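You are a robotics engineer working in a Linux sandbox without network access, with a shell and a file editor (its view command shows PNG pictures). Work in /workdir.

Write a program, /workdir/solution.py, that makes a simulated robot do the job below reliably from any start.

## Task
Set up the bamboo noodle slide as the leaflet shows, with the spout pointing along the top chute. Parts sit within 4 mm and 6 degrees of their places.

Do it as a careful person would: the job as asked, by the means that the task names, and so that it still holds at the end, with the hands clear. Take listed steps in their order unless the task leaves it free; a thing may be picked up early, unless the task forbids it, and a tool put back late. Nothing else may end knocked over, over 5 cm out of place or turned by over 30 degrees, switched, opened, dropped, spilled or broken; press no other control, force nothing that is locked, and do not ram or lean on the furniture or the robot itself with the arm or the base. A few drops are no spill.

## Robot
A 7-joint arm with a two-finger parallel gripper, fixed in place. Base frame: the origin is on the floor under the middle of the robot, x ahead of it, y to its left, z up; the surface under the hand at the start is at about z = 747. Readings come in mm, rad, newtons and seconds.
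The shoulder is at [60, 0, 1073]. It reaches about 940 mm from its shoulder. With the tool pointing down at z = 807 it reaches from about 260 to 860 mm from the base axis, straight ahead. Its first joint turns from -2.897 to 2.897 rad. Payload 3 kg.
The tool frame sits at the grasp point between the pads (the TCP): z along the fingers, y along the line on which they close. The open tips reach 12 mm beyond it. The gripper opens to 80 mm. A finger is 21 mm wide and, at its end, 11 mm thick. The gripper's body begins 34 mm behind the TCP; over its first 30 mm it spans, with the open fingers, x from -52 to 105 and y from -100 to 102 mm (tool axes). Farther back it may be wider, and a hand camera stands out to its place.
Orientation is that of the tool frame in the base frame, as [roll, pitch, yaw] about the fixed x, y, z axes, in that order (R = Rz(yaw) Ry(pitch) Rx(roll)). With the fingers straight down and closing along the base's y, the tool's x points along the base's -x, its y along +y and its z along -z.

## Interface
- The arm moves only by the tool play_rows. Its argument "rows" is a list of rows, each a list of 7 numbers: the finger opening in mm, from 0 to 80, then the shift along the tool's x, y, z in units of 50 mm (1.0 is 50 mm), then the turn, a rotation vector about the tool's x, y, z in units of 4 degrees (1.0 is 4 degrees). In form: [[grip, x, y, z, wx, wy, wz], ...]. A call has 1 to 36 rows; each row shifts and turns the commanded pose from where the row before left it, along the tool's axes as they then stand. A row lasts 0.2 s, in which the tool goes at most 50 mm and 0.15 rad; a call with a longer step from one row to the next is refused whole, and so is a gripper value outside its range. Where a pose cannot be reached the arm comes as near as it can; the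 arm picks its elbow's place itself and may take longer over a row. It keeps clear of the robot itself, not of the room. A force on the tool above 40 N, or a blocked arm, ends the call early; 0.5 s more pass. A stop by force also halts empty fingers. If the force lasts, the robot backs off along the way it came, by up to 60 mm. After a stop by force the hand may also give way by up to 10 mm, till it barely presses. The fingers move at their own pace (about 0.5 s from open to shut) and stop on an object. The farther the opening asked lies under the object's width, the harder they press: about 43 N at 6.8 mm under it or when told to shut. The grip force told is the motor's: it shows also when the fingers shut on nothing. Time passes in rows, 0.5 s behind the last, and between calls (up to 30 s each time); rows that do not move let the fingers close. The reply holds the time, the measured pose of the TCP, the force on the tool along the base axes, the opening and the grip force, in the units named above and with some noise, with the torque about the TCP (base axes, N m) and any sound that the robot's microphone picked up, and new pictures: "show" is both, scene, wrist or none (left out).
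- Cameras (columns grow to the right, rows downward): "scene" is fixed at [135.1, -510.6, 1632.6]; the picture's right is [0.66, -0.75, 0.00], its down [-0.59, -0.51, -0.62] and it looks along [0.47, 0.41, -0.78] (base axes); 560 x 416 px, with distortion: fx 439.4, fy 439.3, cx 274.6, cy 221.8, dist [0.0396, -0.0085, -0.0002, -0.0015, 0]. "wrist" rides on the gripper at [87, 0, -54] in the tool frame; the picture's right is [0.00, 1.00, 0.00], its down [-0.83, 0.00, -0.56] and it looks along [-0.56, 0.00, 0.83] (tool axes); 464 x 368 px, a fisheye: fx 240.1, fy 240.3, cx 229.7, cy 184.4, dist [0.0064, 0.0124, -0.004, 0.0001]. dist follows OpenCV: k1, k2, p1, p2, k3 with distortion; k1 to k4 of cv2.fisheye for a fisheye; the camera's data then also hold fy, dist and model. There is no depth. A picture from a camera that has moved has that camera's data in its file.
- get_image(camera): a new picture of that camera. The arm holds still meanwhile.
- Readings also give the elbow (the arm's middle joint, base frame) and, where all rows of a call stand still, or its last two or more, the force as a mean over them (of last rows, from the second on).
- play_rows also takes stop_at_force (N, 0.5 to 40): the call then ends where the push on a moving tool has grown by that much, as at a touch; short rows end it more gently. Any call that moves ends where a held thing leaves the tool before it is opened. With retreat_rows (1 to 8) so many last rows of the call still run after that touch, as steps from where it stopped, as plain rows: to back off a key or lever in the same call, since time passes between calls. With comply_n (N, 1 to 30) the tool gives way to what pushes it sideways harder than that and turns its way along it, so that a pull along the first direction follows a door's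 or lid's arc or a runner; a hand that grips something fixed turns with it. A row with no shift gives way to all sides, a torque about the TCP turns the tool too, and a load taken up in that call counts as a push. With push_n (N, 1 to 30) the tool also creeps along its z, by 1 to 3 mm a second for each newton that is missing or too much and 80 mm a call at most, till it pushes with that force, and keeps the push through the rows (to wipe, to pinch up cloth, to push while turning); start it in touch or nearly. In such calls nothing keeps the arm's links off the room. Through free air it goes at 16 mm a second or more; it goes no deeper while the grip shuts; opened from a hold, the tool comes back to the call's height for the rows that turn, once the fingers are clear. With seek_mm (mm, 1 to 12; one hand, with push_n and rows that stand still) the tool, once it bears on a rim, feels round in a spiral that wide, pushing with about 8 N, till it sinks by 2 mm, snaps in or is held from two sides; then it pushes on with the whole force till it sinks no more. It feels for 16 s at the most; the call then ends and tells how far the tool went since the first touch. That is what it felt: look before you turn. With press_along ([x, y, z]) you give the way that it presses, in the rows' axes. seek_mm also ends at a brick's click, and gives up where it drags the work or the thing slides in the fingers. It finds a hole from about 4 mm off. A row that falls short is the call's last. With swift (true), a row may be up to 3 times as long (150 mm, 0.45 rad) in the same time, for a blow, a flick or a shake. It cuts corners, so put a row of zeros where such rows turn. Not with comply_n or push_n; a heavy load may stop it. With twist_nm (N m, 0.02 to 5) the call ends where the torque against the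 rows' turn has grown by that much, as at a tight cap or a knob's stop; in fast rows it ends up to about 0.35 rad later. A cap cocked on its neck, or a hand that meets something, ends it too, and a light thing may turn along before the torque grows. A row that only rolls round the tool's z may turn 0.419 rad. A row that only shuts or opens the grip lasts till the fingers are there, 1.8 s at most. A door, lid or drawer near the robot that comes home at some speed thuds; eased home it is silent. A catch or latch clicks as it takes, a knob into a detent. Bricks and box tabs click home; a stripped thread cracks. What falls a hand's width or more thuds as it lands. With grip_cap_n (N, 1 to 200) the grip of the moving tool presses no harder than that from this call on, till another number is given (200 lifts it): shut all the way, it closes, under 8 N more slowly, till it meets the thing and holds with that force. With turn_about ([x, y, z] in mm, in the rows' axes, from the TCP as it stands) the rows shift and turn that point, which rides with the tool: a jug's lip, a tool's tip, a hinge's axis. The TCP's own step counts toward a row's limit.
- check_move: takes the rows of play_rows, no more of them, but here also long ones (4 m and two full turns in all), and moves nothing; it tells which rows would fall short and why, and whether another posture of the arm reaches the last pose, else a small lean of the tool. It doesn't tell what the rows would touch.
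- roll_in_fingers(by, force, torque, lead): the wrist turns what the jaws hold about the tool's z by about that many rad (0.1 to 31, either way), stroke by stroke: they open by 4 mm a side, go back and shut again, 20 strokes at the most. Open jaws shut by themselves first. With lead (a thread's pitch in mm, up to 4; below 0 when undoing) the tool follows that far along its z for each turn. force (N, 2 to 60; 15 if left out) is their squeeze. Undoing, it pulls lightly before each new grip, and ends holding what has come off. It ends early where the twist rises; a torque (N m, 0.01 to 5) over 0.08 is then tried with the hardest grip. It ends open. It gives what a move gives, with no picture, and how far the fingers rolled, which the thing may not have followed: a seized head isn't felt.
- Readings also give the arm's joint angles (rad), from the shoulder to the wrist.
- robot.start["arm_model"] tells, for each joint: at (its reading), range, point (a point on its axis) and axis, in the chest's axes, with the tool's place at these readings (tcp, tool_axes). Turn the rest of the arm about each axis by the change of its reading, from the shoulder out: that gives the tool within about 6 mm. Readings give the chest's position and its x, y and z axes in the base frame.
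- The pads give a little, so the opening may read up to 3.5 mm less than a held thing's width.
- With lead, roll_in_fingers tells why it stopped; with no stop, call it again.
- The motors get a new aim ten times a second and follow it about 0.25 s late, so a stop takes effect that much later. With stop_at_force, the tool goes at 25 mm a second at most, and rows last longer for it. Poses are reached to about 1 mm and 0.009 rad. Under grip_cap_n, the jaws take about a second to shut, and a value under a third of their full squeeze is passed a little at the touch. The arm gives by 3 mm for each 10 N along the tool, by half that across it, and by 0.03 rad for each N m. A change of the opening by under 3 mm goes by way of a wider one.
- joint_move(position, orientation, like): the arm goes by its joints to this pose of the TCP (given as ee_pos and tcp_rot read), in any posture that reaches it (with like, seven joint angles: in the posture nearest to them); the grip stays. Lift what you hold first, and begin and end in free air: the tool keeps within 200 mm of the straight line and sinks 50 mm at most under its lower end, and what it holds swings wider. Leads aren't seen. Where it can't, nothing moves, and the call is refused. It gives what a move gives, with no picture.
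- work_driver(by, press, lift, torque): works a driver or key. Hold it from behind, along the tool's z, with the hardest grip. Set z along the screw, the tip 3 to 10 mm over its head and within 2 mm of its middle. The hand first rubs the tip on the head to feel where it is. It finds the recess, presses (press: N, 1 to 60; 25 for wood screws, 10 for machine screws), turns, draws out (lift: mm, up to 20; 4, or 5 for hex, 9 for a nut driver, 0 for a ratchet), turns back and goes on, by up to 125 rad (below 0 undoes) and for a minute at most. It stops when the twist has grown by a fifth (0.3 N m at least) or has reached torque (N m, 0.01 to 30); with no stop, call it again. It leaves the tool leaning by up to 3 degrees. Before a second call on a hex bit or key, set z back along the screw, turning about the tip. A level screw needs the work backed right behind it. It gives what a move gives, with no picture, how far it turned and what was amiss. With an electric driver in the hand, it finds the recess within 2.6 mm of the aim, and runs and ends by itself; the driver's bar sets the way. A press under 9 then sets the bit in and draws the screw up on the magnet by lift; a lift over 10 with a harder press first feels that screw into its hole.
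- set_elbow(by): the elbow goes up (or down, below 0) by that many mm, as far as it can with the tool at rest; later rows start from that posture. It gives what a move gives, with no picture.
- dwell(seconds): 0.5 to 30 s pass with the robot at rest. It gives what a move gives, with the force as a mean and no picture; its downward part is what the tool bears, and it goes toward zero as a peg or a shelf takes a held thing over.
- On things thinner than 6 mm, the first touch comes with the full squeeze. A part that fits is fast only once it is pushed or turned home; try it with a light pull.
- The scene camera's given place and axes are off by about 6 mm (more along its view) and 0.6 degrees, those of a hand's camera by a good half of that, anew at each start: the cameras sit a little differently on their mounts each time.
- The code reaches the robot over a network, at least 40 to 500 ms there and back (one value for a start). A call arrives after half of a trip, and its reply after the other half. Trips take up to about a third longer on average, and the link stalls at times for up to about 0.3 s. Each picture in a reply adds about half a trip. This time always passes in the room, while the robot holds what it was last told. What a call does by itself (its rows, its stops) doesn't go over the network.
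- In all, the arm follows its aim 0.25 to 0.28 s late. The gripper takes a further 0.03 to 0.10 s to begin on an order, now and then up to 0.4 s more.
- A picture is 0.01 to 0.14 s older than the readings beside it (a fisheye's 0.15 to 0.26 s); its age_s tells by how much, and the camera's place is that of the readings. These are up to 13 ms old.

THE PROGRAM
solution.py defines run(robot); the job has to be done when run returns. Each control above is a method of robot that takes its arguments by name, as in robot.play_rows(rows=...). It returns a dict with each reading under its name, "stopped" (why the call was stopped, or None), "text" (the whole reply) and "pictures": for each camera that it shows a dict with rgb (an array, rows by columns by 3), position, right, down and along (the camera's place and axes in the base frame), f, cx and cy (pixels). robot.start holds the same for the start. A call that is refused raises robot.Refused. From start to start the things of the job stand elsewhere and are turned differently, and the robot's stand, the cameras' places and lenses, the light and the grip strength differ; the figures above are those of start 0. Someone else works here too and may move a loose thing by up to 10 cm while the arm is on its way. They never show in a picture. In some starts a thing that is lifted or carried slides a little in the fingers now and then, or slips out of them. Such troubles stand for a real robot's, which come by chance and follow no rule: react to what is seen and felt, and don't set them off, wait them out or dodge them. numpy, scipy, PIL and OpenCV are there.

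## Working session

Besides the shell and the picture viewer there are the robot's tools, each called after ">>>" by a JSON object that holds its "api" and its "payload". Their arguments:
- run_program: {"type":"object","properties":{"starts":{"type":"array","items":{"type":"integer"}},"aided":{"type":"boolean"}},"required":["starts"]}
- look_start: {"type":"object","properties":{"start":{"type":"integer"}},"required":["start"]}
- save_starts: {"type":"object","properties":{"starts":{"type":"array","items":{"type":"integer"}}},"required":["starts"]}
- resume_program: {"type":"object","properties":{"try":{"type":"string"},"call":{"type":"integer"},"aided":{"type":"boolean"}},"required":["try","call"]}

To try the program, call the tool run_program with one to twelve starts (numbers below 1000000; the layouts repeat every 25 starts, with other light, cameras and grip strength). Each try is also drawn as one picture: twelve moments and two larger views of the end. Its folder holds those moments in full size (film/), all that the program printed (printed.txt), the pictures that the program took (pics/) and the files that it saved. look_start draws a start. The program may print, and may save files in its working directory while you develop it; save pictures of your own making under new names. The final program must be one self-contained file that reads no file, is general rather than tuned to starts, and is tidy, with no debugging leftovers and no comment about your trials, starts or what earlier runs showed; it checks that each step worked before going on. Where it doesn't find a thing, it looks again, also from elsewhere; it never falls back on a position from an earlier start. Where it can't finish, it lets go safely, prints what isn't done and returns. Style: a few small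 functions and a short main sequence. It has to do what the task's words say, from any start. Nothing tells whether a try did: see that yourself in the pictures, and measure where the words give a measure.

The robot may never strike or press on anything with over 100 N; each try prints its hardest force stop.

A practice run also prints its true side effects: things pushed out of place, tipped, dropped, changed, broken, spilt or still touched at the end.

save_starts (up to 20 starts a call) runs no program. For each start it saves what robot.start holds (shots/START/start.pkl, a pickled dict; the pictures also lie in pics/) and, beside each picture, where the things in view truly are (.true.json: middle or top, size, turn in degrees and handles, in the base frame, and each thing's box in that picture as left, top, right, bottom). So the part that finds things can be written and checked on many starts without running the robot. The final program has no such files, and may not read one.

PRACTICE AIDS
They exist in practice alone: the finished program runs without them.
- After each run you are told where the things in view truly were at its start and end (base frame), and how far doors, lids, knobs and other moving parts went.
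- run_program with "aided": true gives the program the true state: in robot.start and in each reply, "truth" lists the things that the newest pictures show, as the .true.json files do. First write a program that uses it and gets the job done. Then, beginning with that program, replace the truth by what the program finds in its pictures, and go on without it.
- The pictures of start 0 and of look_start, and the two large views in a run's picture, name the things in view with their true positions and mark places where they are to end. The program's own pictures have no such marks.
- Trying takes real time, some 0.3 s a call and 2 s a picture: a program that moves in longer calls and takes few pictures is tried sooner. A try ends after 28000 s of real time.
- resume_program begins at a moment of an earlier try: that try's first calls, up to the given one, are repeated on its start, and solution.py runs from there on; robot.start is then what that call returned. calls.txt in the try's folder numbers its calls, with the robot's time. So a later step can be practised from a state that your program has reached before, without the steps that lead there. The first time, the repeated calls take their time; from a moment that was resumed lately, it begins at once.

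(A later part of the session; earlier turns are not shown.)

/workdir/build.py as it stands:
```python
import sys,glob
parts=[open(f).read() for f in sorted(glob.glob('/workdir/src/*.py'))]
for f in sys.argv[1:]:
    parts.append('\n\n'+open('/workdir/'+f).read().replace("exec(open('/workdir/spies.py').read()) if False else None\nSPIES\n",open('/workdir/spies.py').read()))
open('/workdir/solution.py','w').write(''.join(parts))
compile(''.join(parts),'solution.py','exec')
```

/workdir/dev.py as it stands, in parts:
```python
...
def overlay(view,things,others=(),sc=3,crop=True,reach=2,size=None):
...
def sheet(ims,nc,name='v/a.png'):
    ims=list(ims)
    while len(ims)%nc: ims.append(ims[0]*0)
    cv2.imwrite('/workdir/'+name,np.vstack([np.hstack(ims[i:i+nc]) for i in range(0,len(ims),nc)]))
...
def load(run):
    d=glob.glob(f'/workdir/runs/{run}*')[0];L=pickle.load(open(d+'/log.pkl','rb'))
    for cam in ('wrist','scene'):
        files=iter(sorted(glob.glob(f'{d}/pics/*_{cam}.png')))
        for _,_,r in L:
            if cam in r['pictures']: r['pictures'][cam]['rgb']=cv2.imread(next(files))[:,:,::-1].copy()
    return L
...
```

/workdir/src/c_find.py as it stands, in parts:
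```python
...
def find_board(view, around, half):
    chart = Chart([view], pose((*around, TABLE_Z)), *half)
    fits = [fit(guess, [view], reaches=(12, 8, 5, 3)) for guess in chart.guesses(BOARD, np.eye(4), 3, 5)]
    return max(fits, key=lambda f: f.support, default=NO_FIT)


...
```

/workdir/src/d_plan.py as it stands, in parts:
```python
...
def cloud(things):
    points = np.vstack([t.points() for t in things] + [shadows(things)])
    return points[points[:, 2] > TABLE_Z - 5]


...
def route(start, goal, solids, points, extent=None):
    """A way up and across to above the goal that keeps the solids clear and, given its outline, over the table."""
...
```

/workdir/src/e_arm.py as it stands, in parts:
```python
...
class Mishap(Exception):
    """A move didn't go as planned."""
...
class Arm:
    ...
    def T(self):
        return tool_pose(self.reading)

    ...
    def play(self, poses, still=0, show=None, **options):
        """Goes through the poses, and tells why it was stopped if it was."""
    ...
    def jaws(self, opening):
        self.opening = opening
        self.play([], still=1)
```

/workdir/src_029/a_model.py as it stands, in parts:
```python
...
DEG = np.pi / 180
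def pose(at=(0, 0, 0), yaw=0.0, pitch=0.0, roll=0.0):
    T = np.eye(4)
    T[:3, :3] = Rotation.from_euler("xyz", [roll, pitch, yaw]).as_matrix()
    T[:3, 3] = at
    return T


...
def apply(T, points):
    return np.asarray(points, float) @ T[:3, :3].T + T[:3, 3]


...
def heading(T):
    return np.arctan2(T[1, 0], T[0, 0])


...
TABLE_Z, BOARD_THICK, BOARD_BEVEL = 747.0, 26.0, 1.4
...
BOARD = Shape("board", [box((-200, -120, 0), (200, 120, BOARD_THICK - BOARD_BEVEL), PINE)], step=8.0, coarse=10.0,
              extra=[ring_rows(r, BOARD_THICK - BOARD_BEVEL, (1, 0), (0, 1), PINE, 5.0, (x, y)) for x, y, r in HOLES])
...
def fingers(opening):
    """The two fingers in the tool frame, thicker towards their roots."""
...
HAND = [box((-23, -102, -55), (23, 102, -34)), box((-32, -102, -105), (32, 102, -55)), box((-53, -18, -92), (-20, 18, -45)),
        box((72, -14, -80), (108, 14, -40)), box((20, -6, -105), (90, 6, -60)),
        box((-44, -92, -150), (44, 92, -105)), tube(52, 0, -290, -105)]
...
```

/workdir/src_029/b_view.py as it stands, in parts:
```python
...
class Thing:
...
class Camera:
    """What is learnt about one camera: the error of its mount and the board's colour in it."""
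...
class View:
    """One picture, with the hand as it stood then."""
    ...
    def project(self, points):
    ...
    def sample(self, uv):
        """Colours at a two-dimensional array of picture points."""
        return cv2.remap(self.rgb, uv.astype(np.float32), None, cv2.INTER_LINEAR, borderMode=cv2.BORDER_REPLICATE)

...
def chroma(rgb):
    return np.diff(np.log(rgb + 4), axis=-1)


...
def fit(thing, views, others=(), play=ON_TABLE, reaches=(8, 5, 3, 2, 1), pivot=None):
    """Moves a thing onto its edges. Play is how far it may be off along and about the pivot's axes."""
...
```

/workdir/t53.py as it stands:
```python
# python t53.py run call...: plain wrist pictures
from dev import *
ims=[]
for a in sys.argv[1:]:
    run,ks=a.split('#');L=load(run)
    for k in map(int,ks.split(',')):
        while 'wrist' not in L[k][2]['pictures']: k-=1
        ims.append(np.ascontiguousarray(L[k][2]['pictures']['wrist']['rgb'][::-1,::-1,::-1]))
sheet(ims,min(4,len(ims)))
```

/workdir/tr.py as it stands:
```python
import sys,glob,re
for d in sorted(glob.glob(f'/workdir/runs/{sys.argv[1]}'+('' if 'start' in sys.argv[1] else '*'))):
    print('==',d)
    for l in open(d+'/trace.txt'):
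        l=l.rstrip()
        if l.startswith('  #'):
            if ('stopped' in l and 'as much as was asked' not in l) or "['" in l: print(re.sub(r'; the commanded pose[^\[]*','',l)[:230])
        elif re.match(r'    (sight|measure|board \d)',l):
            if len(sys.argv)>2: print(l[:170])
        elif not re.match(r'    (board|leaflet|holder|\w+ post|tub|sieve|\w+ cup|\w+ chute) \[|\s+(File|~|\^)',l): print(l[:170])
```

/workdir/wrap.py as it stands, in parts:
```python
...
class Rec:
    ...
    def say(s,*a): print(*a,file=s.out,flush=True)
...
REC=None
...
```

```bash
tail -3 /tmp/bash_jobs.1000/727d2c527647/stdout
```

```text
029_start112 short chute True [-207.82   75.52   20.13] tilt 31.6 lost [] 45.9 s
0.8633587754820465 602
next short chute 15.467399076767203 [164.88   3.6   31.4 ] [400.  40.   0.] 3.4284839630126953
```

```bash
cd /workdir; cat > x3.py <<'EOF'
# dev: drop things on purpose early in transit
import random
_cross=Arm.cross;DROPS=[0];RNG=random.Random(int(time.time()*1000)+id(DROPS))
def _cross2(s,goal,things,extent=None):
    if s.load and norm((goal-s.T)[:2,3])>60 and DROPS[0]<5 and RNG.random()<DROP_P.get(s.load.shape.name.split()[-1],0):
        DROPS[0]+=1
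        solids = HAND + fingers(max(s.width, s.opening)) + s.load.solids()
        way = route(s.aim, goal, solids, cloud(things),extent);k=RNG.randint(1,min(14,len(way)))
        s.play(way[:k]);REC.say('DROP',s.load.shape.name,k,'of',len(way),'foot height',round((s.T@s.load.T)[2,3]-747))
        s.jaws(s.width+8);s.play([],still=2);s.jaws(0);raise Mishap('dropped on purpose')
    return _cross(s,goal,things,extent)
Arm.cross=_cross2
DROP_P=dict(tub=.2,sieve=.25,cup=.3,post=.25,chute=.35)
EOF
python build.py wrap.py; cp -r src src_030
```

```text
(no output)
```

>>> {"api": "run_program", "payload": {"starts": [200,201,202,203,204,205,206,207,208,209]}}

```text
start 200: the program ran to its end; ended at 9 s after 3 calls; force stops 0; side effects: none; picture: runs/030_start200/film.png
truly, at the start (base frame, mm): socket board middle [591.0, 0.0, 760.0], turned -90.0 degrees; shortest bamboo post middle [861.0, 4.0, 782.0], turned -39.0 degrees; shortest bamboo post middle [776.0, -233.0, 782.0], turned -169.0 degrees; short bamboo post middle [759.0, 0.0, 809.0], turned -90.0 degrees; short bamboo post middle [760.0, -168.0, 809.0], turned -90.0 degrees; tall bamboo post middle [758.0, 168.0, 832.0], turned -90.0 degrees; tall bamboo post middle [759.0, -56.0, 832.0], turned -90.0 degrees; tallest bamboo post middle [759.0, 56.0, 857.0], turned -90.0 degrees; long bamboo chute middle [581.0, 264.0, 777.0], turned 2.0 degrees; short bamboo chute middle [608.0, 343.0, 776.0], turned -180.0 degrees; long bamboo chute middle [660.0, 414.0, 777.0], turned 179.0 degrees; bamboo dipping cup middle [768.0, -383.0, 774.0], turned -85.0 degrees; bamboo dipping cup middle [620.0, -421.0, 774.0], turned 9.0 degrees; bamboo spout cup middle [498.0, -430.0, 786.0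], turned -83.0 degrees; small cedar tub middle [521.0, -293.0, 772.0], turned -114.0 degrees; woven noodle sieve middle [678.0, -278.0, 768.0], turned -93.0 degrees
truly, at the end (base frame, mm): socket board middle [591.0, 0.0, 760.0], turned -90.0 degrees; shortest bamboo post middle [861.0, 4.0, 782.0], turned -39.0 degrees; shortest bamboo post middle [776.0, -233.0, 782.0], turned -169.0 degrees; short bamboo post middle [759.0, 0.0, 809.0], turned -90.0 degrees; short bamboo post middle [760.0, -168.0, 809.0], turned -90.0 degrees; tall bamboo post middle [758.0, 168.0, 832.0], turned -90.0 degrees; tall bamboo post middle [759.0, -56.0, 832.0], turned -90.0 degrees; tallest bamboo post middle [759.0, 56.0, 857.0], turned -90.0 degrees; long bamboo chute middle [581.0, 264.0, 777.0], turned 2.0 degrees; short bamboo chute middle [608.0, 343.0, 776.0], turned -180.0 degrees; long bamboo chute middle [660.0, 414.0, 777.0], turned 179.0 degrees; bamboo dipping cup middle [768.0, -383.0, 774.0], turned -85.0 degrees; bamboo dipping cup middle [620.0, -421.0, 774.0], turned 9.0 degrees; bamboo spout cup middle [498.0, -430.0, 786.0], turned -83.0 degrees; small cedar tub middle [521.0, -293.0, 772.0], turned -114.0 degrees; woven noodle sieve middle [678.0, -278.0, 768.0], turned -93.0 degrees
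KeyError: 'tcp_rot'
cpu 4

start 201: the program ran to its end; ended at 684 s after 268 calls; force stops 0; side effects: none; picture: runs/030_start201/film.png
truly, at the start (base frame, mm): socket board middle [384.0, 407.0, 760.0], turned -47.0 degrees; shortest bamboo post middle [547.0, 712.0, 782.0], turned 79.0 degrees; shortest bamboo post middle [536.0, 616.0, 782.0], turned -128.0 degrees; short bamboo post middle [516.0, 535.0, 809.0], turned -42.0 degrees; short bamboo post middle [640.0, 421.0, 809.0], turned -42.0 degrees; tall bamboo post middle [392.0, 648.0, 832.0], turned -42.0 degrees; tall bamboo post middle [557.0, 497.0, 832.0], turned -42.0 degrees; tallest bamboo post middle [475.0, 572.0, 857.0], turned -42.0 degrees; long bamboo chute middle [239.0, 623.0, 777.0], turned 43.0 degrees; short bamboo chute middle [182.0, 668.0, 776.0], turned -136.0 degrees; long bamboo chute middle [143.0, 734.0, 777.0], turned 43.0 degrees; bamboo dipping cup middle [629.0, 16.0, 774.0], turned -43.0 degrees; bamboo dipping cup middle [823.0, 149.0, 774.0], turned 23.0 degrees; bamboo spout cup middle [716.0, 64.0, 786.0], turned -12.0 degrees; small cedar tub middle [593.0, 199.0, 772.0], turned -40.0 degrees; woven noodle sieve middle [710.0, 297.0, 768.0], turned -117.0 degrees
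truly, at the end (base frame, mm): socket board middle [384.0, 407.0, 760.0], turned -47.0 degrees; short bamboo post middle [531.0, 345.0, 813.0], turned 168.0 degrees; short bamboo post middle [472.0, 291.0, 813.0], turned -23.0 degrees; tall bamboo post middle [397.0, 502.0, 836.0], turned -40.0 degrees; tall bamboo post middle [479.0, 414.0, 836.0], turned -42.0 degrees; tallest bamboo post middle [322.0, 582.0, 861.0], turned -37.0 degrees; long bamboo chute middle [439.0, 458.0, 935.0], turned -47.0 degrees; short bamboo chute middle [501.0, 317.0, 888.0], turned -137.0 degrees; long bamboo chute middle [359.0, 330.0, 843.0], turned 133.0 degrees; bamboo dipping cup middle [427.0, 364.0, 782.0], turned 27.0 degrees; bamboo dipping cup middle [372.0, 423.0, 782.0], turned 33.0 degrees; bamboo spout cup middle [335.0, 569.0, 994.0], turned -47.0 degrees; small cedar tub middle [258.0, 461.0, 780.0], turned 9.0 degrees; woven noodle sieve middle [258.0, 460.0, 798.0], turned -77.0 degrees; post holder middle [516.0, 535.0, 757.0], turned -42.0 degrees
The slide is set up.
cpu 118

start 202: the program ran to its end; ended at 742 s after 266 calls; force stops 0; side effects: none; picture: runs/030_start202/film.png
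truly, at the start (base frame, mm): socket board middle [371.0, 442.0, 760.0], turned -45.0 degrees; shortest bamboo post middle [581.0, 569.0, 782.0], turned 149.0 degrees; shortest bamboo post middle [526.0, 687.0, 782.0], turned -28.0 degrees; short bamboo post middle [496.0, 567.0, 809.0], turned -45.0 degrees; short bamboo post middle [615.0, 448.0, 809.0], turned -45.0 degrees; tall bamboo post middle [378.0, 686.0, 832.0], turned -45.0 degrees; tall bamboo post middle [536.0, 527.0, 832.0], turned -45.0 degrees; tallest bamboo post middle [457.0, 607.0, 857.0], turned -45.0 degrees; long bamboo chute middle [261.0, 706.0, 777.0], turned -134.0 degrees; short bamboo chute middle [66.0, 682.0, 776.0], turned 39.0 degrees; long bamboo chute middle [28.0, 799.0, 777.0], turned 51.0 degrees; bamboo dipping cup middle [823.0, 265.0, 774.0], turned 2.0 degrees; bamboo dipping cup middle [769.0, 138.0, 774.0], turned -169.0 degrees; bamboo spout cup middle [726.0, 372.0, 786.0], turned -49.0 degrees; small cedar tub middle [552.0, 178.0, 772.0], turned 159.0 degrees; woven noodle sieve middle [638.0, 304.0, 768.0], turned -35.0 degrees
truly, at the end (base frame, mm): socket board middle [371.0, 442.0, 760.0], turned -45.0 degrees; shortest bamboo post middle [307.0, 407.0, 790.0], turned -151.0 degrees; shortest bamboo post middle [393.0, 322.0, 790.0], turned 85.0 degrees; short bamboo post middle [519.0, 385.0, 813.0], turned -75.0 degrees; short bamboo post middle [463.0, 329.0, 813.0], turned -45.0 degrees; tall bamboo post middle [466.0, 452.0, 836.0], turned -65.0 degrees; tall bamboo post middle [382.0, 538.0, 836.0], turned -45.0 degrees; tallest bamboo post middle [303.0, 616.0, 861.0], turned -33.0 degrees; long bamboo chute middle [425.0, 496.0, 935.0], turned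 -45.0 degrees; short bamboo chute middle [492.0, 357.0, 888.0], turned -135.0 degrees; long bamboo chute middle [350.0, 365.0, 843.0], turned 135.0 degrees; bamboo dipping cup middle [360.0, 458.0, 782.0], turned 103.0 degrees; bamboo dipping cup middle [416.0, 401.0, 782.0], turned -109.0 degrees; bamboo spout cup middle [317.0, 602.0, 994.0], turned -45.0 degrees; small cedar tub middle [245.0, 491.0, 780.0], turned -152.0 degrees; woven noodle sieve middle [245.0, 490.0, 798.0], turned 6.0 degrees
The slide is set up.
cpu 128

start 203: the program ran to its end; ended at 1147 s after 370 calls; force stops 0; side effects: none; picture: runs/030_start203/film.png
truly, at the start (base frame, mm): socket board middle [559.0, 165.0, 760.0], turned -88.0 degrees; shortest bamboo post middle [748.0, 382.0, 782.0], turned -16.0 degrees; shortest bamboo post middle [776.0, -125.0, 782.0], turned -43.0 degrees; short bamboo post middle [742.0, 136.0, 809.0], turned -94.0 degrees; short bamboo post middle [729.0, -32.0, 809.0], turned -94.0 degrees; tall bamboo post middle [755.0, 303.0, 832.0], turned -94.0 degrees; tall bamboo post middle [738.0, 80.0, 832.0], turned -94.0 degrees; tallest bamboo post middle [747.0, 191.0, 857.0], turned -94.0 degrees; long bamboo chute middle [563.0, 435.0, 777.0], turned -2.0 degrees; short bamboo chute middle [632.0, 657.0, 776.0], turned -27.0 degrees; long bamboo chute middle [650.0, 547.0, 777.0], turned 179.0 degrees; bamboo dipping cup middle [532.0, -283.0, 774.0], turned -152.0 degrees; bamboo dipping cup middle [455.0, -267.0, 774.0], turned 83.0 degrees; bamboo spout cup middle [699.0, -367.0, 786.0], turned -96.0 degrees; small cedar tub middle [486.0, -138.0, 772.0], turned -60.0 degrees; woven noodle sieve middle [671.0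, -164.0, 768.0], turned -100.0 degrees
truly, at the end (base frame, mm): socket board middle [559.0, 165.0, 760.0], turned -88.0 degrees; shortest bamboo post middle [493.0, 62.0, 790.0], turned 179.0 degrees; shortest bamboo post middle [488.0, 182.0, 790.0], turned 28.0 degrees; short bamboo post middle [630.0, 22.0, 813.0], turned 135.0 degrees; short bamboo post middle [550.0, 19.0, 813.0], turned -124.0 degrees; tall bamboo post middle [632.0, 227.0, 836.0], turned -93.0 degrees; tall bamboo post middle [636.0, 108.0, 836.0], turned -93.0 degrees; tallest bamboo post middle [627.0, 338.0, 861.0], turned -74.0 degrees; long bamboo chute middle [563.0, 435.0, 777.0], turned -2.0 degrees; short bamboo chute middle [652.0, -296.0, 772.0], turned -136.0 degrees; long bamboo chute middle [612.0, -236.0, 777.0], turned -156.0 degrees; bamboo dipping cup middle [564.0, 105.0, 782.0], turned -91.0 degrees; bamboo dipping cup middle [561.0, 184.0, 782.0], turned 104.0 degrees; bamboo spout cup middle [699.0, -367.0, 786.0], turned -96.0 degrees; small cedar tub middle [500.0, 287.0, 780.0], turned -11.0 degrees; woven noodle sieve middle [499.0, 287.0, 798.0], turned -59.0 degrees
Trying again: stopped in row 11: the held thing left the tool; the commanded pose is now the measured one
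Trying again: the short chute isn't where it was
Trying again: the short chute isn't between the fingers
Stopped: the short chute wasn't found. Not set up: long chute, short chute, long chute, spout cup.
cpu 431

start 204: the program ran to its end; ended at 592 s after 251 calls; force stops 0; side effects: none; picture: runs/030_start204/film.png
truly, at the start (base frame, mm): socket board middle [270.0, 405.0, 760.0], turned -45.0 degrees; shortest bamboo post middle [447.0, 596.0, 782.0], turned 40.0 degrees; shortest bamboo post middle [624.0, 331.0, 782.0], turned -133.0 degrees; short bamboo post middle [390.0, 532.0, 809.0], turned -45.0 degrees; short bamboo post middle [509.0, 413.0, 809.0], turned -45.0 degrees; tall bamboo post middle [272.0, 651.0, 832.0], turned -45.0 degrees; tall bamboo post middle [430.0, 492.0, 832.0], turned -45.0 degrees; tallest bamboo post middle [351.0, 571.0, 857.0], turned -45.0 degrees; long bamboo chute middle [87.0, 617.0, 777.0], turned 38.0 degrees; short bamboo chute middle [312.0, 810.0, 776.0], turned 125.0 degrees; long bamboo chute middle [0.0, 690.0, 777.0], turned -128.0 degrees; bamboo dipping cup middle [722.0, 205.0, 774.0], turned 46.0 degrees; bamboo dipping cup middle [627.0, 119.0, 774.0], turned 3.0 degrees; bamboo spout cup middle [558.0, 23.0, 786.0], turned -130.0 degrees; small cedar tub middle [429.0, 125.0, 772.0], turned -56.0 degrees; woven noodle sieve middle [571.0, 257.0, 768.0], turned -46.0 degrees
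truly, at the end (base frame, mm): socket board middle [270.0, 405.0, 760.0], turned -45.0 degrees; shortest bamboo post middle [292.0, 285.0, 790.0], turned 20.0 degrees; shortest bamboo post middle [207.0, 369.0, 790.0], turned -73.0 degrees; short bamboo post middle [419.0, 348.0, 813.0], turned -81.0 degrees; short bamboo post middle [362.0, 291.0, 813.0], turned -5.0 degrees; tall bamboo post middle [366.0, 415.0, 836.0], turned -65.0 degrees; tall bamboo post middle [282.0, 500.0, 836.0], turned -57.0 degrees; tallest bamboo post middle [203.0, 578.0, 861.0], turned -34.0 degrees; long bamboo chute middle [325.0, 457.0, 935.0], turned -45.0 degrees; short bamboo chute middle [391.0, 320.0, 888.0], turned -135.0 degrees; long bamboo chute middle [249.0, 327.0, 843.0], turned 135.0 degrees; bamboo dipping cup middle [258.0, 421.0, 782.0], turned 57.0 degrees; bamboo dipping cup middle [315.0, 363.0, 782.0], turned 63.0 degrees; bamboo spout cup middle [216.0, 565.0, 994.0], turned -45.0 degrees; small cedar tub middle [144.0, 455.0, 780.0], turned 3.0 degrees; woven noodle sieve middle [143.0, 454.0, 798.0], turned 3.0 degrees
The slide is set up.
cpu 99

start 205: the program ran to its end; ended at 892 s after 270 calls; force stops 0; side effects: none; picture: runs/030_start205/film.png
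truly, at the start (base frame, mm): socket board middle [251.0, 416.0, 760.0], turned -42.0 degrees; shortest bamboo post middle [347.0, 726.0, 782.0], turned -105.0 degrees; shortest bamboo post middle [717.0, 212.0, 782.0], turned 65.0 degrees; short bamboo post middle [413.0, 547.0, 809.0], turned -44.0 degrees; short bamboo post middle [533.0, 430.0, 809.0], turned -44.0 degrees; tall bamboo post middle [293.0, 665.0, 832.0], turned -44.0 degrees; tall bamboo post middle [453.0, 508.0, 832.0], turned -44.0 degrees; tallest bamboo post middle [373.0, 586.0, 857.0], turned -44.0 degrees; long bamboo chute middle [98.0, 610.0, 777.0], turned 45.0 degrees; short bamboo chute middle [-6.0, 655.0, 776.0], turned -129.0 degrees; long bamboo chute middle [-68.0, 757.0, 777.0], turned -138.0 degrees; bamboo dipping cup middle [620.0, 158.0, 774.0], turned 117.0 degrees; bamboo dipping cup middle [670.0, 336.0, 774.0], turned 43.0 degrees; bamboo spout cup middle [584.0, 49.0, 786.0], turned -6.0 degrees; small cedar tub middle [428.0, 144.0, 772.0], turned -67.0 degrees; woven noodle sieve middle [552.0, 280.0, 768.0], turned -36.0 degrees
truly, at the end (base frame, mm): socket board middle [251.0, 416.0, 760.0], turned -42.0 degrees; shortest bamboo post middle [278.0, 296.0, 790.0], turned 96.0 degrees; shortest bamboo post middle [189.0, 377.0, 790.0], turned 152.0 degrees; short bamboo post middle [402.0, 366.0, 813.0], turned -84.0 degrees; short bamboo post middle [348.0, 307.0, 813.0], turned -5.0 degrees; tall bamboo post middle [346.0, 431.0, 836.0], turned -46.0 degrees; tall bamboo post middle [257.0, 512.0, 836.0], turned -31.0 degrees; tallest bamboo post middle [175.0, 586.0, 861.0], turned -26.0 degrees; long bamboo chute middle [98.0, 610.0, 777.0], turned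 45.0 degrees; short bamboo chute middle [-4.0, 644.0, 776.0], turned -137.0 degrees; long bamboo chute middle [-8.0, 731.0, 780.0], turned -180.0 degrees; bamboo dipping cup middle [298.0, 379.0, 782.0], turned -61.0 degrees; bamboo dipping cup middle [239.0, 431.0, 782.0], turned 42.0 degrees; bamboo spout cup middle [584.0, 49.0, 786.0], turned -6.0 degrees; small cedar tub middle [122.0, 460.0, 780.0], turned -7.0 degrees; woven noodle sieve middle [122.0, 459.0, 798.0], turned 15.0 degrees
Trying again: the dipping cup isn't where it was
Trying again: stopped in row 4: the held thing left the tool; the commanded pose is now the measured one
Trying again: stopped in row 13: the held thing left the tool; the commanded pose is now the measured one
Stopped: the long chute wasn't found. Not set up: long chute, short chute, long chute, spout cup.
cpu 261

start 206: the program ran to its end; ended at 1184 s after 368 calls; force stops 0; side effects: none; picture: runs/030_start206/film.png
truly, at the start (base frame, mm): socket board middle [378.0, 367.0, 760.0], turned -45.0 degrees; shortest bamboo post middle [308.0, 632.0, 782.0], turned 164.0 degrees; shortest bamboo post middle [581.0, 573.0, 782.0], turned -92.0 degrees; short bamboo post middle [496.0, 496.0, 809.0], turned -45.0 degrees; short bamboo post middle [615.0, 378.0, 809.0], turned -45.0 degrees; tall bamboo post middle [378.0, 615.0, 832.0], turned -45.0 degrees; tall bamboo post middle [536.0, 457.0, 832.0], turned -45.0 degrees; tallest bamboo post middle [457.0, 536.0, 857.0], turned -45.0 degrees; long bamboo chute middle [85.0, 815.0, 777.0], turned 51.0 degrees; short bamboo chute middle [123.0, 558.0, 776.0], turned -162.0 degrees; long bamboo chute middle [71.0, 680.0, 777.0], turned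 -133.0 degrees; bamboo dipping cup middle [637.0, 65.0, 774.0], turned 120.0 degrees; bamboo dipping cup middle [727.0, 295.0, 774.0], turned -147.0 degrees; bamboo spout cup middle [777.0, 183.0, 786.0], turned -42.0 degrees; small cedar tub middle [508.0, 109.0, 772.0], turned -47.0 degrees; woven noodle sieve middle [649.0, 229.0, 768.0], turned -44.0 degrees
truly, at the end (base frame, mm): socket board middle [378.0, 367.0, 760.0], turned -45.0 degrees; shortest bamboo post middle [314.0, 332.0, 790.0], turned 33.0 degrees; shortest bamboo post middle [398.0, 247.0, 790.0], turned -164.0 degrees; short bamboo post middle [529.0, 306.0, 814.0], turned -95.0 degrees; short bamboo post middle [469.0, 253.0, 813.0], turned -20.0 degrees; tall bamboo post middle [467.0, 382.0, 837.0], turned -58.0 degrees; tall bamboo post middle [389.0, 462.0, 836.0], turned -5.0 degrees; tallest bamboo post middle [311.0, 541.0, 861.0], turned -36.0 degrees; long bamboo chute middle [355.0, 290.0, 843.0], turned 134.0 degrees; short bamboo chute middle [472.0, 317.0, 836.0], turned -138.0 degrees; long bamboo chute middle [228.0, 603.0, 772.0], turned -134.0 degrees; bamboo dipping cup middle [422.0, 326.0, 782.0], turned 130.0 degrees; bamboo dipping cup middle [366.0, 383.0, 782.0], turned -159.0 degrees; bamboo spout cup middle [777.0, 183.0, 786.0], turned -42.0 degrees; small cedar tub middle [251.0, 418.0, 780.0], turned 4.0 degrees; woven noodle sieve middle [252.0, 417.0, 798.0], turned 5.0 degrees
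Trying again: stopped in row 15: the held thing left the tool; the commanded pose is now the measured one
Trying again: stopped in row 8: the held thing left the tool; the commanded pose is now the measured one
Stopped: the short chute wasn't found. Not set up: short chute, long chute, spout cup.
cpu 551

start 207: the program ran to its end; ended at 368 s after 138 calls; force stops 0; side effects: none; picture: runs/030_start207/film.png
truly, at the start (base frame, mm): socket board middle [370.0, 456.0, 760.0], turned -47.0 degrees; shortest bamboo post middle [580.0, 671.0, 782.0], turned 98.0 degrees; shortest bamboo post middle [483.0, 678.0, 782.0], turned 105.0 degrees; short bamboo post middle [496.0, 567.0, 809.0], turned -45.0 degrees; short bamboo post middle [615.0, 448.0, 809.0], turned -45.0 degrees; tall bamboo post middle [378.0, 686.0, 832.0], turned -45.0 degrees; tall bamboo post middle [536.0, 528.0, 832.0], turned -45.0 degrees; tallest bamboo post middle [457.0, 607.0, 857.0], turned -45.0 degrees; long bamboo chute middle [200.0, 646.0, 777.0], turned 48.0 degrees; short bamboo chute middle [141.0, 700.0, 776.0], turned -137.0 degrees; long bamboo chute middle [39.0, 797.0, 777.0], turned -168.0 degrees; bamboo dipping cup middle [662.0, 136.0, 774.0], turned 139.0 degrees; bamboo dipping cup middle [741.0, 118.0, 774.0], turned -134.0 degrees; bamboo spout cup middle [803.0, 200.0, 786.0], turned -47.0 degrees; small cedar tub middle [519.0, 173.0, 772.0], turned 73.0 degrees; woven noodle sieve middle [638.0, 282.0, 768.0], turned 17.0 degrees
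truly, at the end (base frame, mm): socket board middle [370.0, 456.0, 760.0], turned -47.0 degrees; shortest bamboo post middle [613.0, 603.0, 760.0], turned 28.0 degrees; shortest bamboo post middle [305.0, 423.0, 790.0], turned 95.0 degrees; short bamboo post middle [496.0, 567.0, 809.0], turned -45.0 degrees; short bamboo post middle [615.0, 448.0, 809.0], turned -45.0 degrees; tall bamboo post middle [378.0, 686.0, 832.0], turned -45.0 degrees; tall bamboo post middle [665.0, 76.0, 828.0], turned -110.0 degrees; tallest bamboo post middle [613.0, 193.0, 853.0], turned -88.0 degrees; long bamboo chute middle [200.0, 646.0, 777.0], turned 48.0 degrees; short bamboo chute middle [141.0, 700.0, 776.0], turned -137.0 degrees; long bamboo chute middle [39.0, 797.0, 777.0], turned -168.0 degrees; bamboo dipping cup middle [359.0, 472.0, 782.0], turned 180.0 degrees; bamboo dipping cup middle [413.0, 413.0, 782.0], turned -73.0 degrees; bamboo spout cup middle [803.0, 200.0, 786.0], turned -47.0 degrees; small cedar tub middle [246.0, 511.0, 780.0], turned 125.0 degrees; woven noodle sieve middle [245.0, 510.0, 798.0], turned 58.0 degrees
Trying again: stopped in row 9: the held thing left the tool; the commanded pose is now the measured one
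Stopped: no way to move the shortest post. Not set up: shortest post, short post, short post, tall post, tall post, tallest post, long chute, short chute, long chute, spout cup.
cpu 96

start 208: the program ran to its end; ended at 654 s after 246 calls; force stops 0; side effects: none; picture: runs/030_start208/film.png
truly, at the start (base frame, mm): socket board middle [364.0, 444.0, 760.0], turned -47.0 degrees; shortest bamboo post middle [498.0, 705.0, 782.0], turned 165.0 degrees; shortest bamboo post middle [559.0, 627.0, 782.0], turned 164.0 degrees; short bamboo post middle [474.0, 579.0, 809.0], turned -45.0 degrees; short bamboo post middle [592.0, 460.0, 809.0], turned -45.0 degrees; tall bamboo post middle [356.0, 699.0, 832.0], turned -45.0 degrees; tall bamboo post middle [513.0, 540.0, 832.0], turned -45.0 degrees; tallest bamboo post middle [434.0, 619.0, 857.0], turned -45.0 degrees; long bamboo chute middle [192.0, 635.0, 777.0], turned 46.0 degrees; short bamboo chute middle [73.0, 700.0, 776.0], turned 37.0 degrees; long bamboo chute middle [31.0, 843.0, 777.0], turned -149.0 degrees; bamboo dipping cup middle [585.0, 108.0, 774.0], turned -56.0 degrees; bamboo dipping cup middle [773.0, 105.0, 774.0], turned -44.0 degrees; bamboo spout cup middle [791.0, 224.0, 786.0], turned -33.0 degrees; small cedar tub middle [516.0, 197.0, 772.0], turned 128.0 degrees; woven noodle sieve middle [645.0, 288.0, 768.0], turned -123.0 degrees
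truly, at the end (base frame, mm): socket board middle [364.0, 444.0, 760.0], turned -47.0 degrees; short bamboo post middle [510.0, 381.0, 813.0], turned 175.0 degrees; short bamboo post middle [451.0, 327.0, 813.0], turned -6.0 degrees; tall bamboo post middle [459.0, 450.0, 836.0], turned -55.0 degrees; tall bamboo post middle [378.0, 539.0, 836.0], turned -15.0 degrees; tallest bamboo post middle [304.0, 621.0, 861.0], turned -36.0 degrees; long bamboo chute middle [420.0, 495.0, 935.0], turned -48.0 degrees; short bamboo chute middle [480.0, 353.0, 888.0], turned -138.0 degrees; long bamboo chute middle [340.0, 367.0, 843.0], turned 133.0 degrees; bamboo dipping cup middle [407.0, 401.0, 782.0], turned 4.0 degrees; bamboo dipping cup middle [353.0, 460.0, 782.0], turned -55.0 degrees; bamboo spout cup middle [317.0, 606.0, 994.0], turned -47.0 degrees; small cedar tub middle [240.0, 499.0, 780.0], turned 176.0 degrees; woven noodle sieve middle [239.0, 499.0, 798.0], turned -82.0 degrees; post holder middle [474.0, 579.0, 757.0], turned -45.0 degrees
The slide is set up.
cpu 120

start 209: the program ran to its end; ended at 752 s after 299 calls; force stops 0; side effects: none; picture: runs/030_start209/film.png
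truly, at the start (base frame, mm): socket board middle [436.0, 441.0, 760.0], turned -42.0 degrees; shortest bamboo post middle [386.0, 798.0, 782.0], turned 90.0 degrees; shortest bamboo post middle [604.0, 635.0, 782.0], turned -17.0 degrees; short bamboo post middle [567.0, 567.0, 809.0], turned -45.0 degrees; short bamboo post middle [686.0, 448.0, 809.0], turned -45.0 degrees; tall bamboo post middle [448.0, 686.0, 832.0], turned -45.0 degrees; tall bamboo post middle [607.0, 527.0, 832.0], turned -45.0 degrees; tallest bamboo post middle [528.0, 607.0, 857.0], turned -45.0 degrees; long bamboo chute middle [274.0, 645.0, 777.0], turned 45.0 degrees; short bamboo chute middle [230.0, 701.0, 776.0], turned -131.0 degrees; long bamboo chute middle [178.0, 812.0, 777.0], turned 48.0 degrees; bamboo dipping cup middle [725.0, 24.0, 774.0], turned -94.0 degrees; bamboo dipping cup middle [824.0, 84.0, 774.0], turned -165.0 degrees; bamboo spout cup middle [806.0, 242.0, 786.0], turned 30.0 degrees; small cedar tub middle [625.0, 173.0, 772.0], turned 102.0 degrees; woven noodle sieve middle [711.0, 301.0, 768.0], turned -45.0 degrees
truly, at the end (base frame, mm): socket board middle [436.0, 441.0, 760.0], turned -42.0 degrees; shortest bamboo post middle [375.0, 403.0, 790.0], turned -121.0 degrees; shortest bamboo post middle [464.0, 322.0, 790.0], turned 33.0 degrees; short bamboo post middle [587.0, 391.0, 813.0], turned -64.0 degrees; short bamboo post middle [533.0, 332.0, 813.0], turned -44.0 degrees; tall bamboo post middle [442.0, 537.0, 836.0], turned -64.0 degrees; tall bamboo post middle [531.0, 456.0, 836.0], turned -45.0 degrees; tallest bamboo post middle [361.0, 611.0, 861.0], turned -26.0 degrees; long bamboo chute middle [487.0, 496.0, 935.0], turned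 -42.0 degrees; short bamboo chute middle [560.0, 361.0, 888.0], turned -132.0 degrees; long bamboo chute middle [419.0, 362.0, 843.0], turned 138.0 degrees; bamboo dipping cup middle [483.0, 402.0, 782.0], turned -75.0 degrees; bamboo dipping cup middle [424.0, 456.0, 782.0], turned -142.0 degrees; bamboo spout cup middle [375.0, 597.0, 994.0], turned -42.0 degrees; small cedar tub middle [308.0, 485.0, 780.0], turned 153.0 degrees; woven noodle sieve middle [307.0, 485.0, 798.0], turned -7.0 degrees
Trying again: the sieve isn't where it was
Trying again: the long chute isn't between the fingers
The slide is set up.
cpu 143
```

```bash
cd /workdir; cat runs/030_start200/trace.txt | cut -c1-200 | head -30; for s in 203 205 206 207; do python tr.py 030_start$s | grep -v "insert True" | tail -n +8 | cut -c1-150| tail -14; echo; done
```

```text
  #1 n8  [ 591.1    0.3 1047.8] F [-1.3  0.3  0.5] w 80.0   
  #2 n3  [ 591.1    0.  1047.9] F [ 0.5  0.5 -0.6] w 80.0 pic1  
Traceback (most recent call last):
  File "solution.py", line 1637, in run
    try: _run(REC)
         ~~~~^^^^^
  File "solution.py", line 1558, in run
    bench = survey(arm)
  File "solution.py", line 1601, in g
    r=f(*a,**k)
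  File "solution.py", line 1115, in survey
    board, views = locate_board(arm)
                   ~~~~~~~~~~~~^^^^^
  File "solution.py", line 1094, in locate_board
    scene = View(arm.robot.get_image(camera="scene"), "scene", Camera())
  File "solution.py", line 337, in __init__
    self.lens, self.camera, self.tool = reading["pictures"][name], camera, tool_pose(reading)
                                                                           ~~~~~~~~~^^^^^^^^^
  File "solution.py", line 329, in tool_pose
    roll, pitch, yaw = reading["tcp_rot"]
                       ~~~~~~~^^^^^^^^^^^
KeyError: 'tcp_rot'

MISHAP the short chute isn't where it was (last fit 0.17/204)
FIND #291 short chute lost [] [ 73 -46  29]
FIND #313 short chute found [395 -26  56]
CARRY #313 short chute [395 -26  56] lying to [-440   80    0] gap 14 pick [52.  2.] place [135.  -0.] cost 6.1
  #314 n25  [ 588.  -292.5  907. ] F [-0.3  0.2 -0.6] w 69.9   ['out of reach, approached as far as the arm can: row 21 (row 21: joint 1 at its end (1
  #315 n7  [ 588.1 -291.1  906.9] F [ 0.  -0.5  0.1] w 69.9 pic167  ['out of reach, approached as far as the arm can: row 1 (row 1: joint 1 at its end
  #316 n8  [ 588.1 -291.3  906.9] F [ 0.9  0.5 -0.4] w 69.9 pic168  ['out of reach, approached as far as the arm can: row 1 (row 1: joint 1 at its end
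  #317 n36 {'stop_at_force': 8} [ 588.3 -273.   891.5] F [ 0.1 -0.4  0.2] w 69.9   ['out of reach, approached as far as the arm can: row 14 (row 14: j
  #319 n36 {'stop_at_force': 8} [ 583.2 -248.6  860.5] F [0.7 0.  0.5] w 69.9   ['out of reach, approached as far as the arm can: row 26 (row 26: join
MISHAP the short chute isn't between the fingers (last fit 0.36/203)
  #323 n5  [ 582.6 -247.   860.1] F [ 0.3  0.6 -0.2] w 70.2   ['out of reach, approached as far as the arm can: row 1 (row 1: joint 1 at its end (1 is
FIND #329 short chute lost [] [388 -22  55]
FIND #351 short chute lost [] [389 -22  55]
FIND #369 short chute lost [] [389 -22  55]

CARRY #100 shortest post [482 163   0] to [-20 -70   8] gap 19 pick [ 1. -0.] place [34. -0.] cost 0.0
CARRY #115 tallest post [-25 208   4] to [360  80   0] gap 30 pick [ 2. -0.] place [ 0. -0.] cost 0.0
CARRY #130 shortest post [-138  293    0] to [100 -70   8] gap 15 pick [163.   0.] place [21. -0.] cost 0.0
CARRY #143 short post [199 199   4] to [145 -15   8] gap 24 pick [-31.  -0.] place [ 6. -0.] cost 0.0
CARRY #156 short post [ 32 206   4] to [145  65   8] gap 18 pick [ 35. -24.] place [  5. -24.] cost 2.5
CARRY #169 tall post [-137  212    4] to [60 75  8] gap 30 pick [ 1. -0.] place [ 7. -0.] cost 0.0
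CARRY #182 tall post [ 87 204   4] to [-60  75   8] gap 19 pick [-0. -0.] place [ 4. -0.] cost 0.0
CARRY #197 tallest post [361  79   0] to [-170   75    8] gap 30 pick [ 0. -0.] place [ 4. -0.] cost 0.0
CARRY #213 long chute [-465   38    0] to [ 40 -70  66] gap 26 pick [130. -12.] place [ 89. -12.] cost 5.6
  #220 n28  [  81.6  716.2 1041.3] F [ 0.8  1.3 -0.4] w 0.0  stopped in row 13: the held thing left the tool['heard: thud']
MISHAP stopped in row 13: the held thing left the tool; the commanded pose is now the measured one (last fit 1.00/172)
FIND #227 long chute lost [] [-347   60  241]
FIND #249 long chute lost [] [-347   61  241]
FIND #269 long chute lost [] [-347   61  241]

  #226 n23  [ 231.9  584.1 1032.7] F [ 4.9 -1.3  1.2] w 0.0  stopped in row 15: the held thing left the tool['heard: thud']
MISHAP stopped in row 15: the held thing left the tool; the commanded pose is now the measured one (last fit 0.97/199)
FIND #233 long chute lost [] [-288   88  239]
FIND #255 long chute found [ 67 -63  30]
CARRY #255 short chute [145  25 112] to [-360   40    0] gap 30 pick [15. -0.] place [-45.  -0.] cost 0.0
  #262 n19  [ 457.7  384.  1039.3] F [-1.2  0.9 -0.5] w 0.0  stopped in row 8: the held thing left the tool['heard: thud']
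MISHAP stopped in row 8: the held thing left the tool; the commanded pose is now the measured one (last fit 0.91/215)
FIND #269 short chute lost [] [ 43  66 243]
FIND #291 short chute found [42 -5 17]
FIND #297 long chute lost [] [ 67 -63  30]
FIND #319 long chute found [ 67 -66  35]
FIND #325 short chute lost [] [43 -6 17]
FIND #347 short chute lost [] [42 -5 17]
FIND #367 short chute lost [] [42 -6 17]

CARRY #94 shortest post [-85 233   0] to [-20 -70   8] gap 18 pick [68. 12.] place [58. 12.] cost 0.6
CARRY #110 tall post [ 60 170   4] to [480 -40   0] gap 30 pick [7. 0.] place [-20.  -0.] cost 0.0
CARRY #124 shortest post [-15 300   0] to [100 -70   8] gap 14 pick [163. -33.] place [-68. -33.] cost 4.6
  #132 n36  [563.  635.2 934.9] F [0.7 0.9 0.3] w 0.0  stopped in row 9: the held thing left the tool['heard: thud']
MISHAP stopped in row 9: the held thing left the tool; the commanded pose is now the measured one (last fit 0.77/138)
FIND #137 shortest post found [ 26 288   9]
```

```bash
cd /workdir; ls runs/030_start200/pics; python - <<'EOF'
import cv2,glob,numpy as np
fs=sorted(glob.glob('/workdir/runs/030_start200/pics/*.png'));ims=[cv2.imread(f) for f in fs]
print(fs)
ims=[cv2.copyMakeBorder(i,0,416-i.shape[0],0,560-i.shape[1],0) for i in ims]
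cv2.imwrite('/workdir/v/a.png',np.hstack(ims))
EOF
```

```text
000_scene.json
000_scene.png
000_wrist.json
000_wrist.png
003_wrist.json
003_wrist.png
004_scene.json
004_scene.png
['/workdir/runs/030_start200/pics/000_scene.png', '/workdir/runs/030_start200/pics/000_wrist.png', '/workdir/runs/030_start200/pics/003_wrist.png', '/workdir/runs/030_start200/pics/004_scene.png']
```

View /workdir/v/a.png

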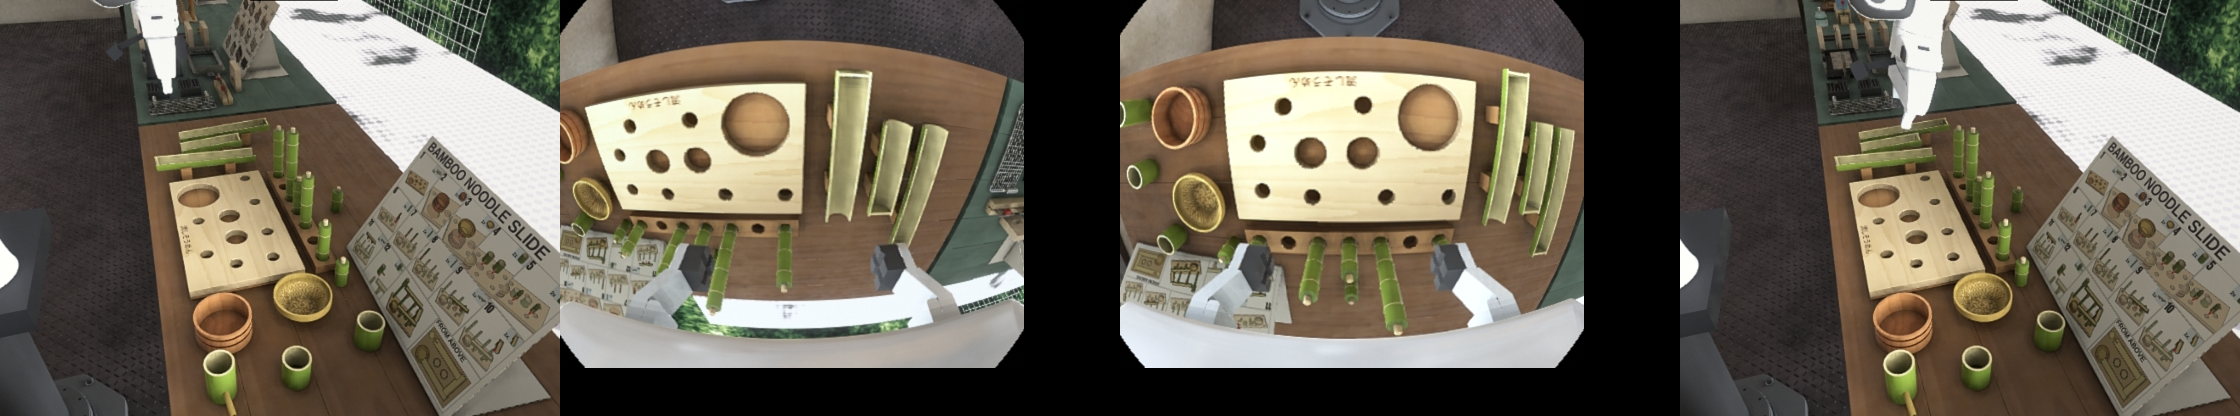

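```bash
cd /workdir; cat > t59.py <<'EOF'
from dev import *
L=load('030_start200');cam=Camera();v=View(L[2][2],'wrist',cam)
print({k:v_ for k,v_ in L[3][2].items() if k!='pictures'})
f=find_board(v,(591,0),(300,300));print(f.support,f.count,f.thing.T[:3,3],heading(f.thing.T)/DEG)
b=Thing(BOARD,pose((591,0,747),-90*DEG))
spots = apply(b.T, [(x, y, BOARD_THICK) for x in range(-120, 121, 40) for y in (42, 103)])
c=v.sample(v.project(spots)[None])[0];print(c.round(),chroma(c))
g=fit(b,[v],reaches=(12,8,5,3));print(g.support,g.count,g.thing.T[:3,3])
sheet([overlay(v,[f.thing],size=(900,600)),overlay(v,[g.thing],size=(900,600))],2)
EOF
python t59.py
```

```text
{'stopped': None, 'text': 'taken', 'taken': ''}
0.34087880071861665 408 [595.24 -39.45 747.  ] 89.92028227626957
[[232. 216. 171.]
 [211. 193. 152.]
 [235. 221. 177.]
 [214. 197. 156.]
 [243. 231. 191.]
 [218. 199. 157.]
 [245. 233. 192.]
 [231. 215. 172.]
 [247. 237. 196.]
 [231. 217. 173.]
 [249. 243. 203.]
 [239. 226. 185.]
 [252. 246. 206.]
 [246. 236. 196.]] [[-0.07 -0.23]
 [-0.09 -0.23]
 [-0.06 -0.22]
 [-0.08 -0.23]
 [-0.05 -0.19]
 [-0.09 -0.23]
 [-0.05 -0.19]
 [-0.07 -0.22]
 [-0.04 -0.19]
 [-0.06 -0.22]
 [-0.02 -0.18]
 [-0.05 -0.2 ]
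 [-0.02 -0.17]
 [-0.04 -0.18]]
0.3345440877520558 408 [592.3  -0.5 747. ]
```

View /workdir/v/a.png

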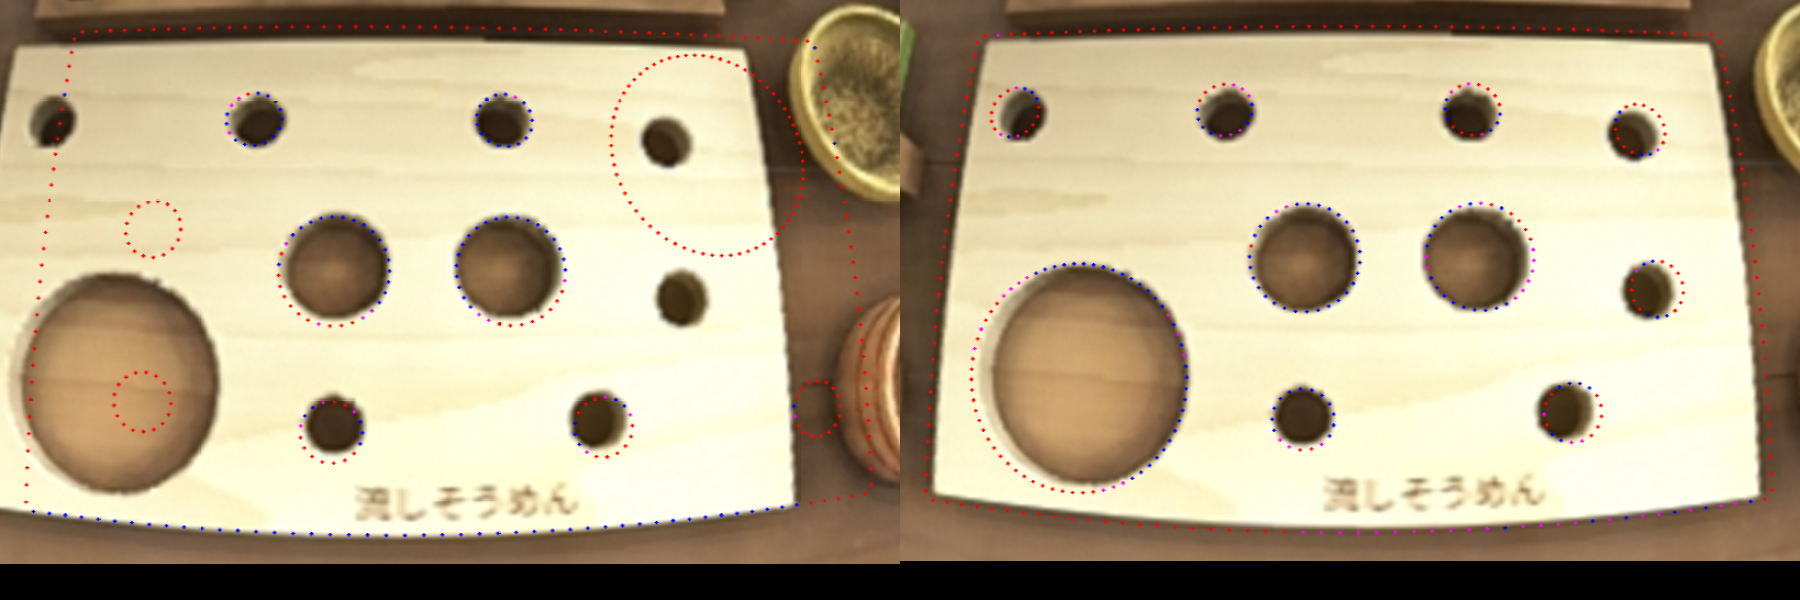

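```bash
cd /workdir; python tr.py 030_start203 | grep -v "insert True" | cut -c1-150| tail -24 | head -12; python t53.py 030_start203#287,311,325,327 030_start205#223,225 030_start207#133,135 030_start206#229,231,265,267
```

```text
CARRY #186 long chute [-377  107    0] to [ 40 -70  66] gap 25 pick [139. -12.] place [ 79. -12.] cost 10.6
CARRY #200 short chute [-489   90    0] to [400   0   0] gap 30 pick [ 98. -11.] place [ 78. -11.] cost 18.5
CARRY #215 short chute [400   0   0] to [145  25 112] gap 30 pick [90. -0.] place [ 0. -0.] cost 0.0
  #222 n13  [598.8 -96.6 942.1] F [0.2 4.3 0.8] w 0.0  stopped in row 11: the held thing left the tool['heard: thud']
MISHAP stopped in row 11: the held thing left the tool; the commanded pose is now the measured one (last fit 0.83/215)
FIND #229 short chute lost [] [261  28 145]
FIND #251 short chute lost [] [261  27 145]
FIND #269 short chute found [ 73 -46  29]
CARRY #269 long chute [ 40 -70  66] to [400  40   0] gap 13 pick [-101.  -12.] place [ 45. -12.] cost 0.6
CARRY #282 short chute [ 73 -46  29] to [-440   80    0] gap 9 pick [-94. -24.] place [135. -24.] cost 2.5
MISHAP the short chute isn't where it was (last fit 0.17/204)
FIND #291 short chute lost [] [ 73 -46  29]
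```

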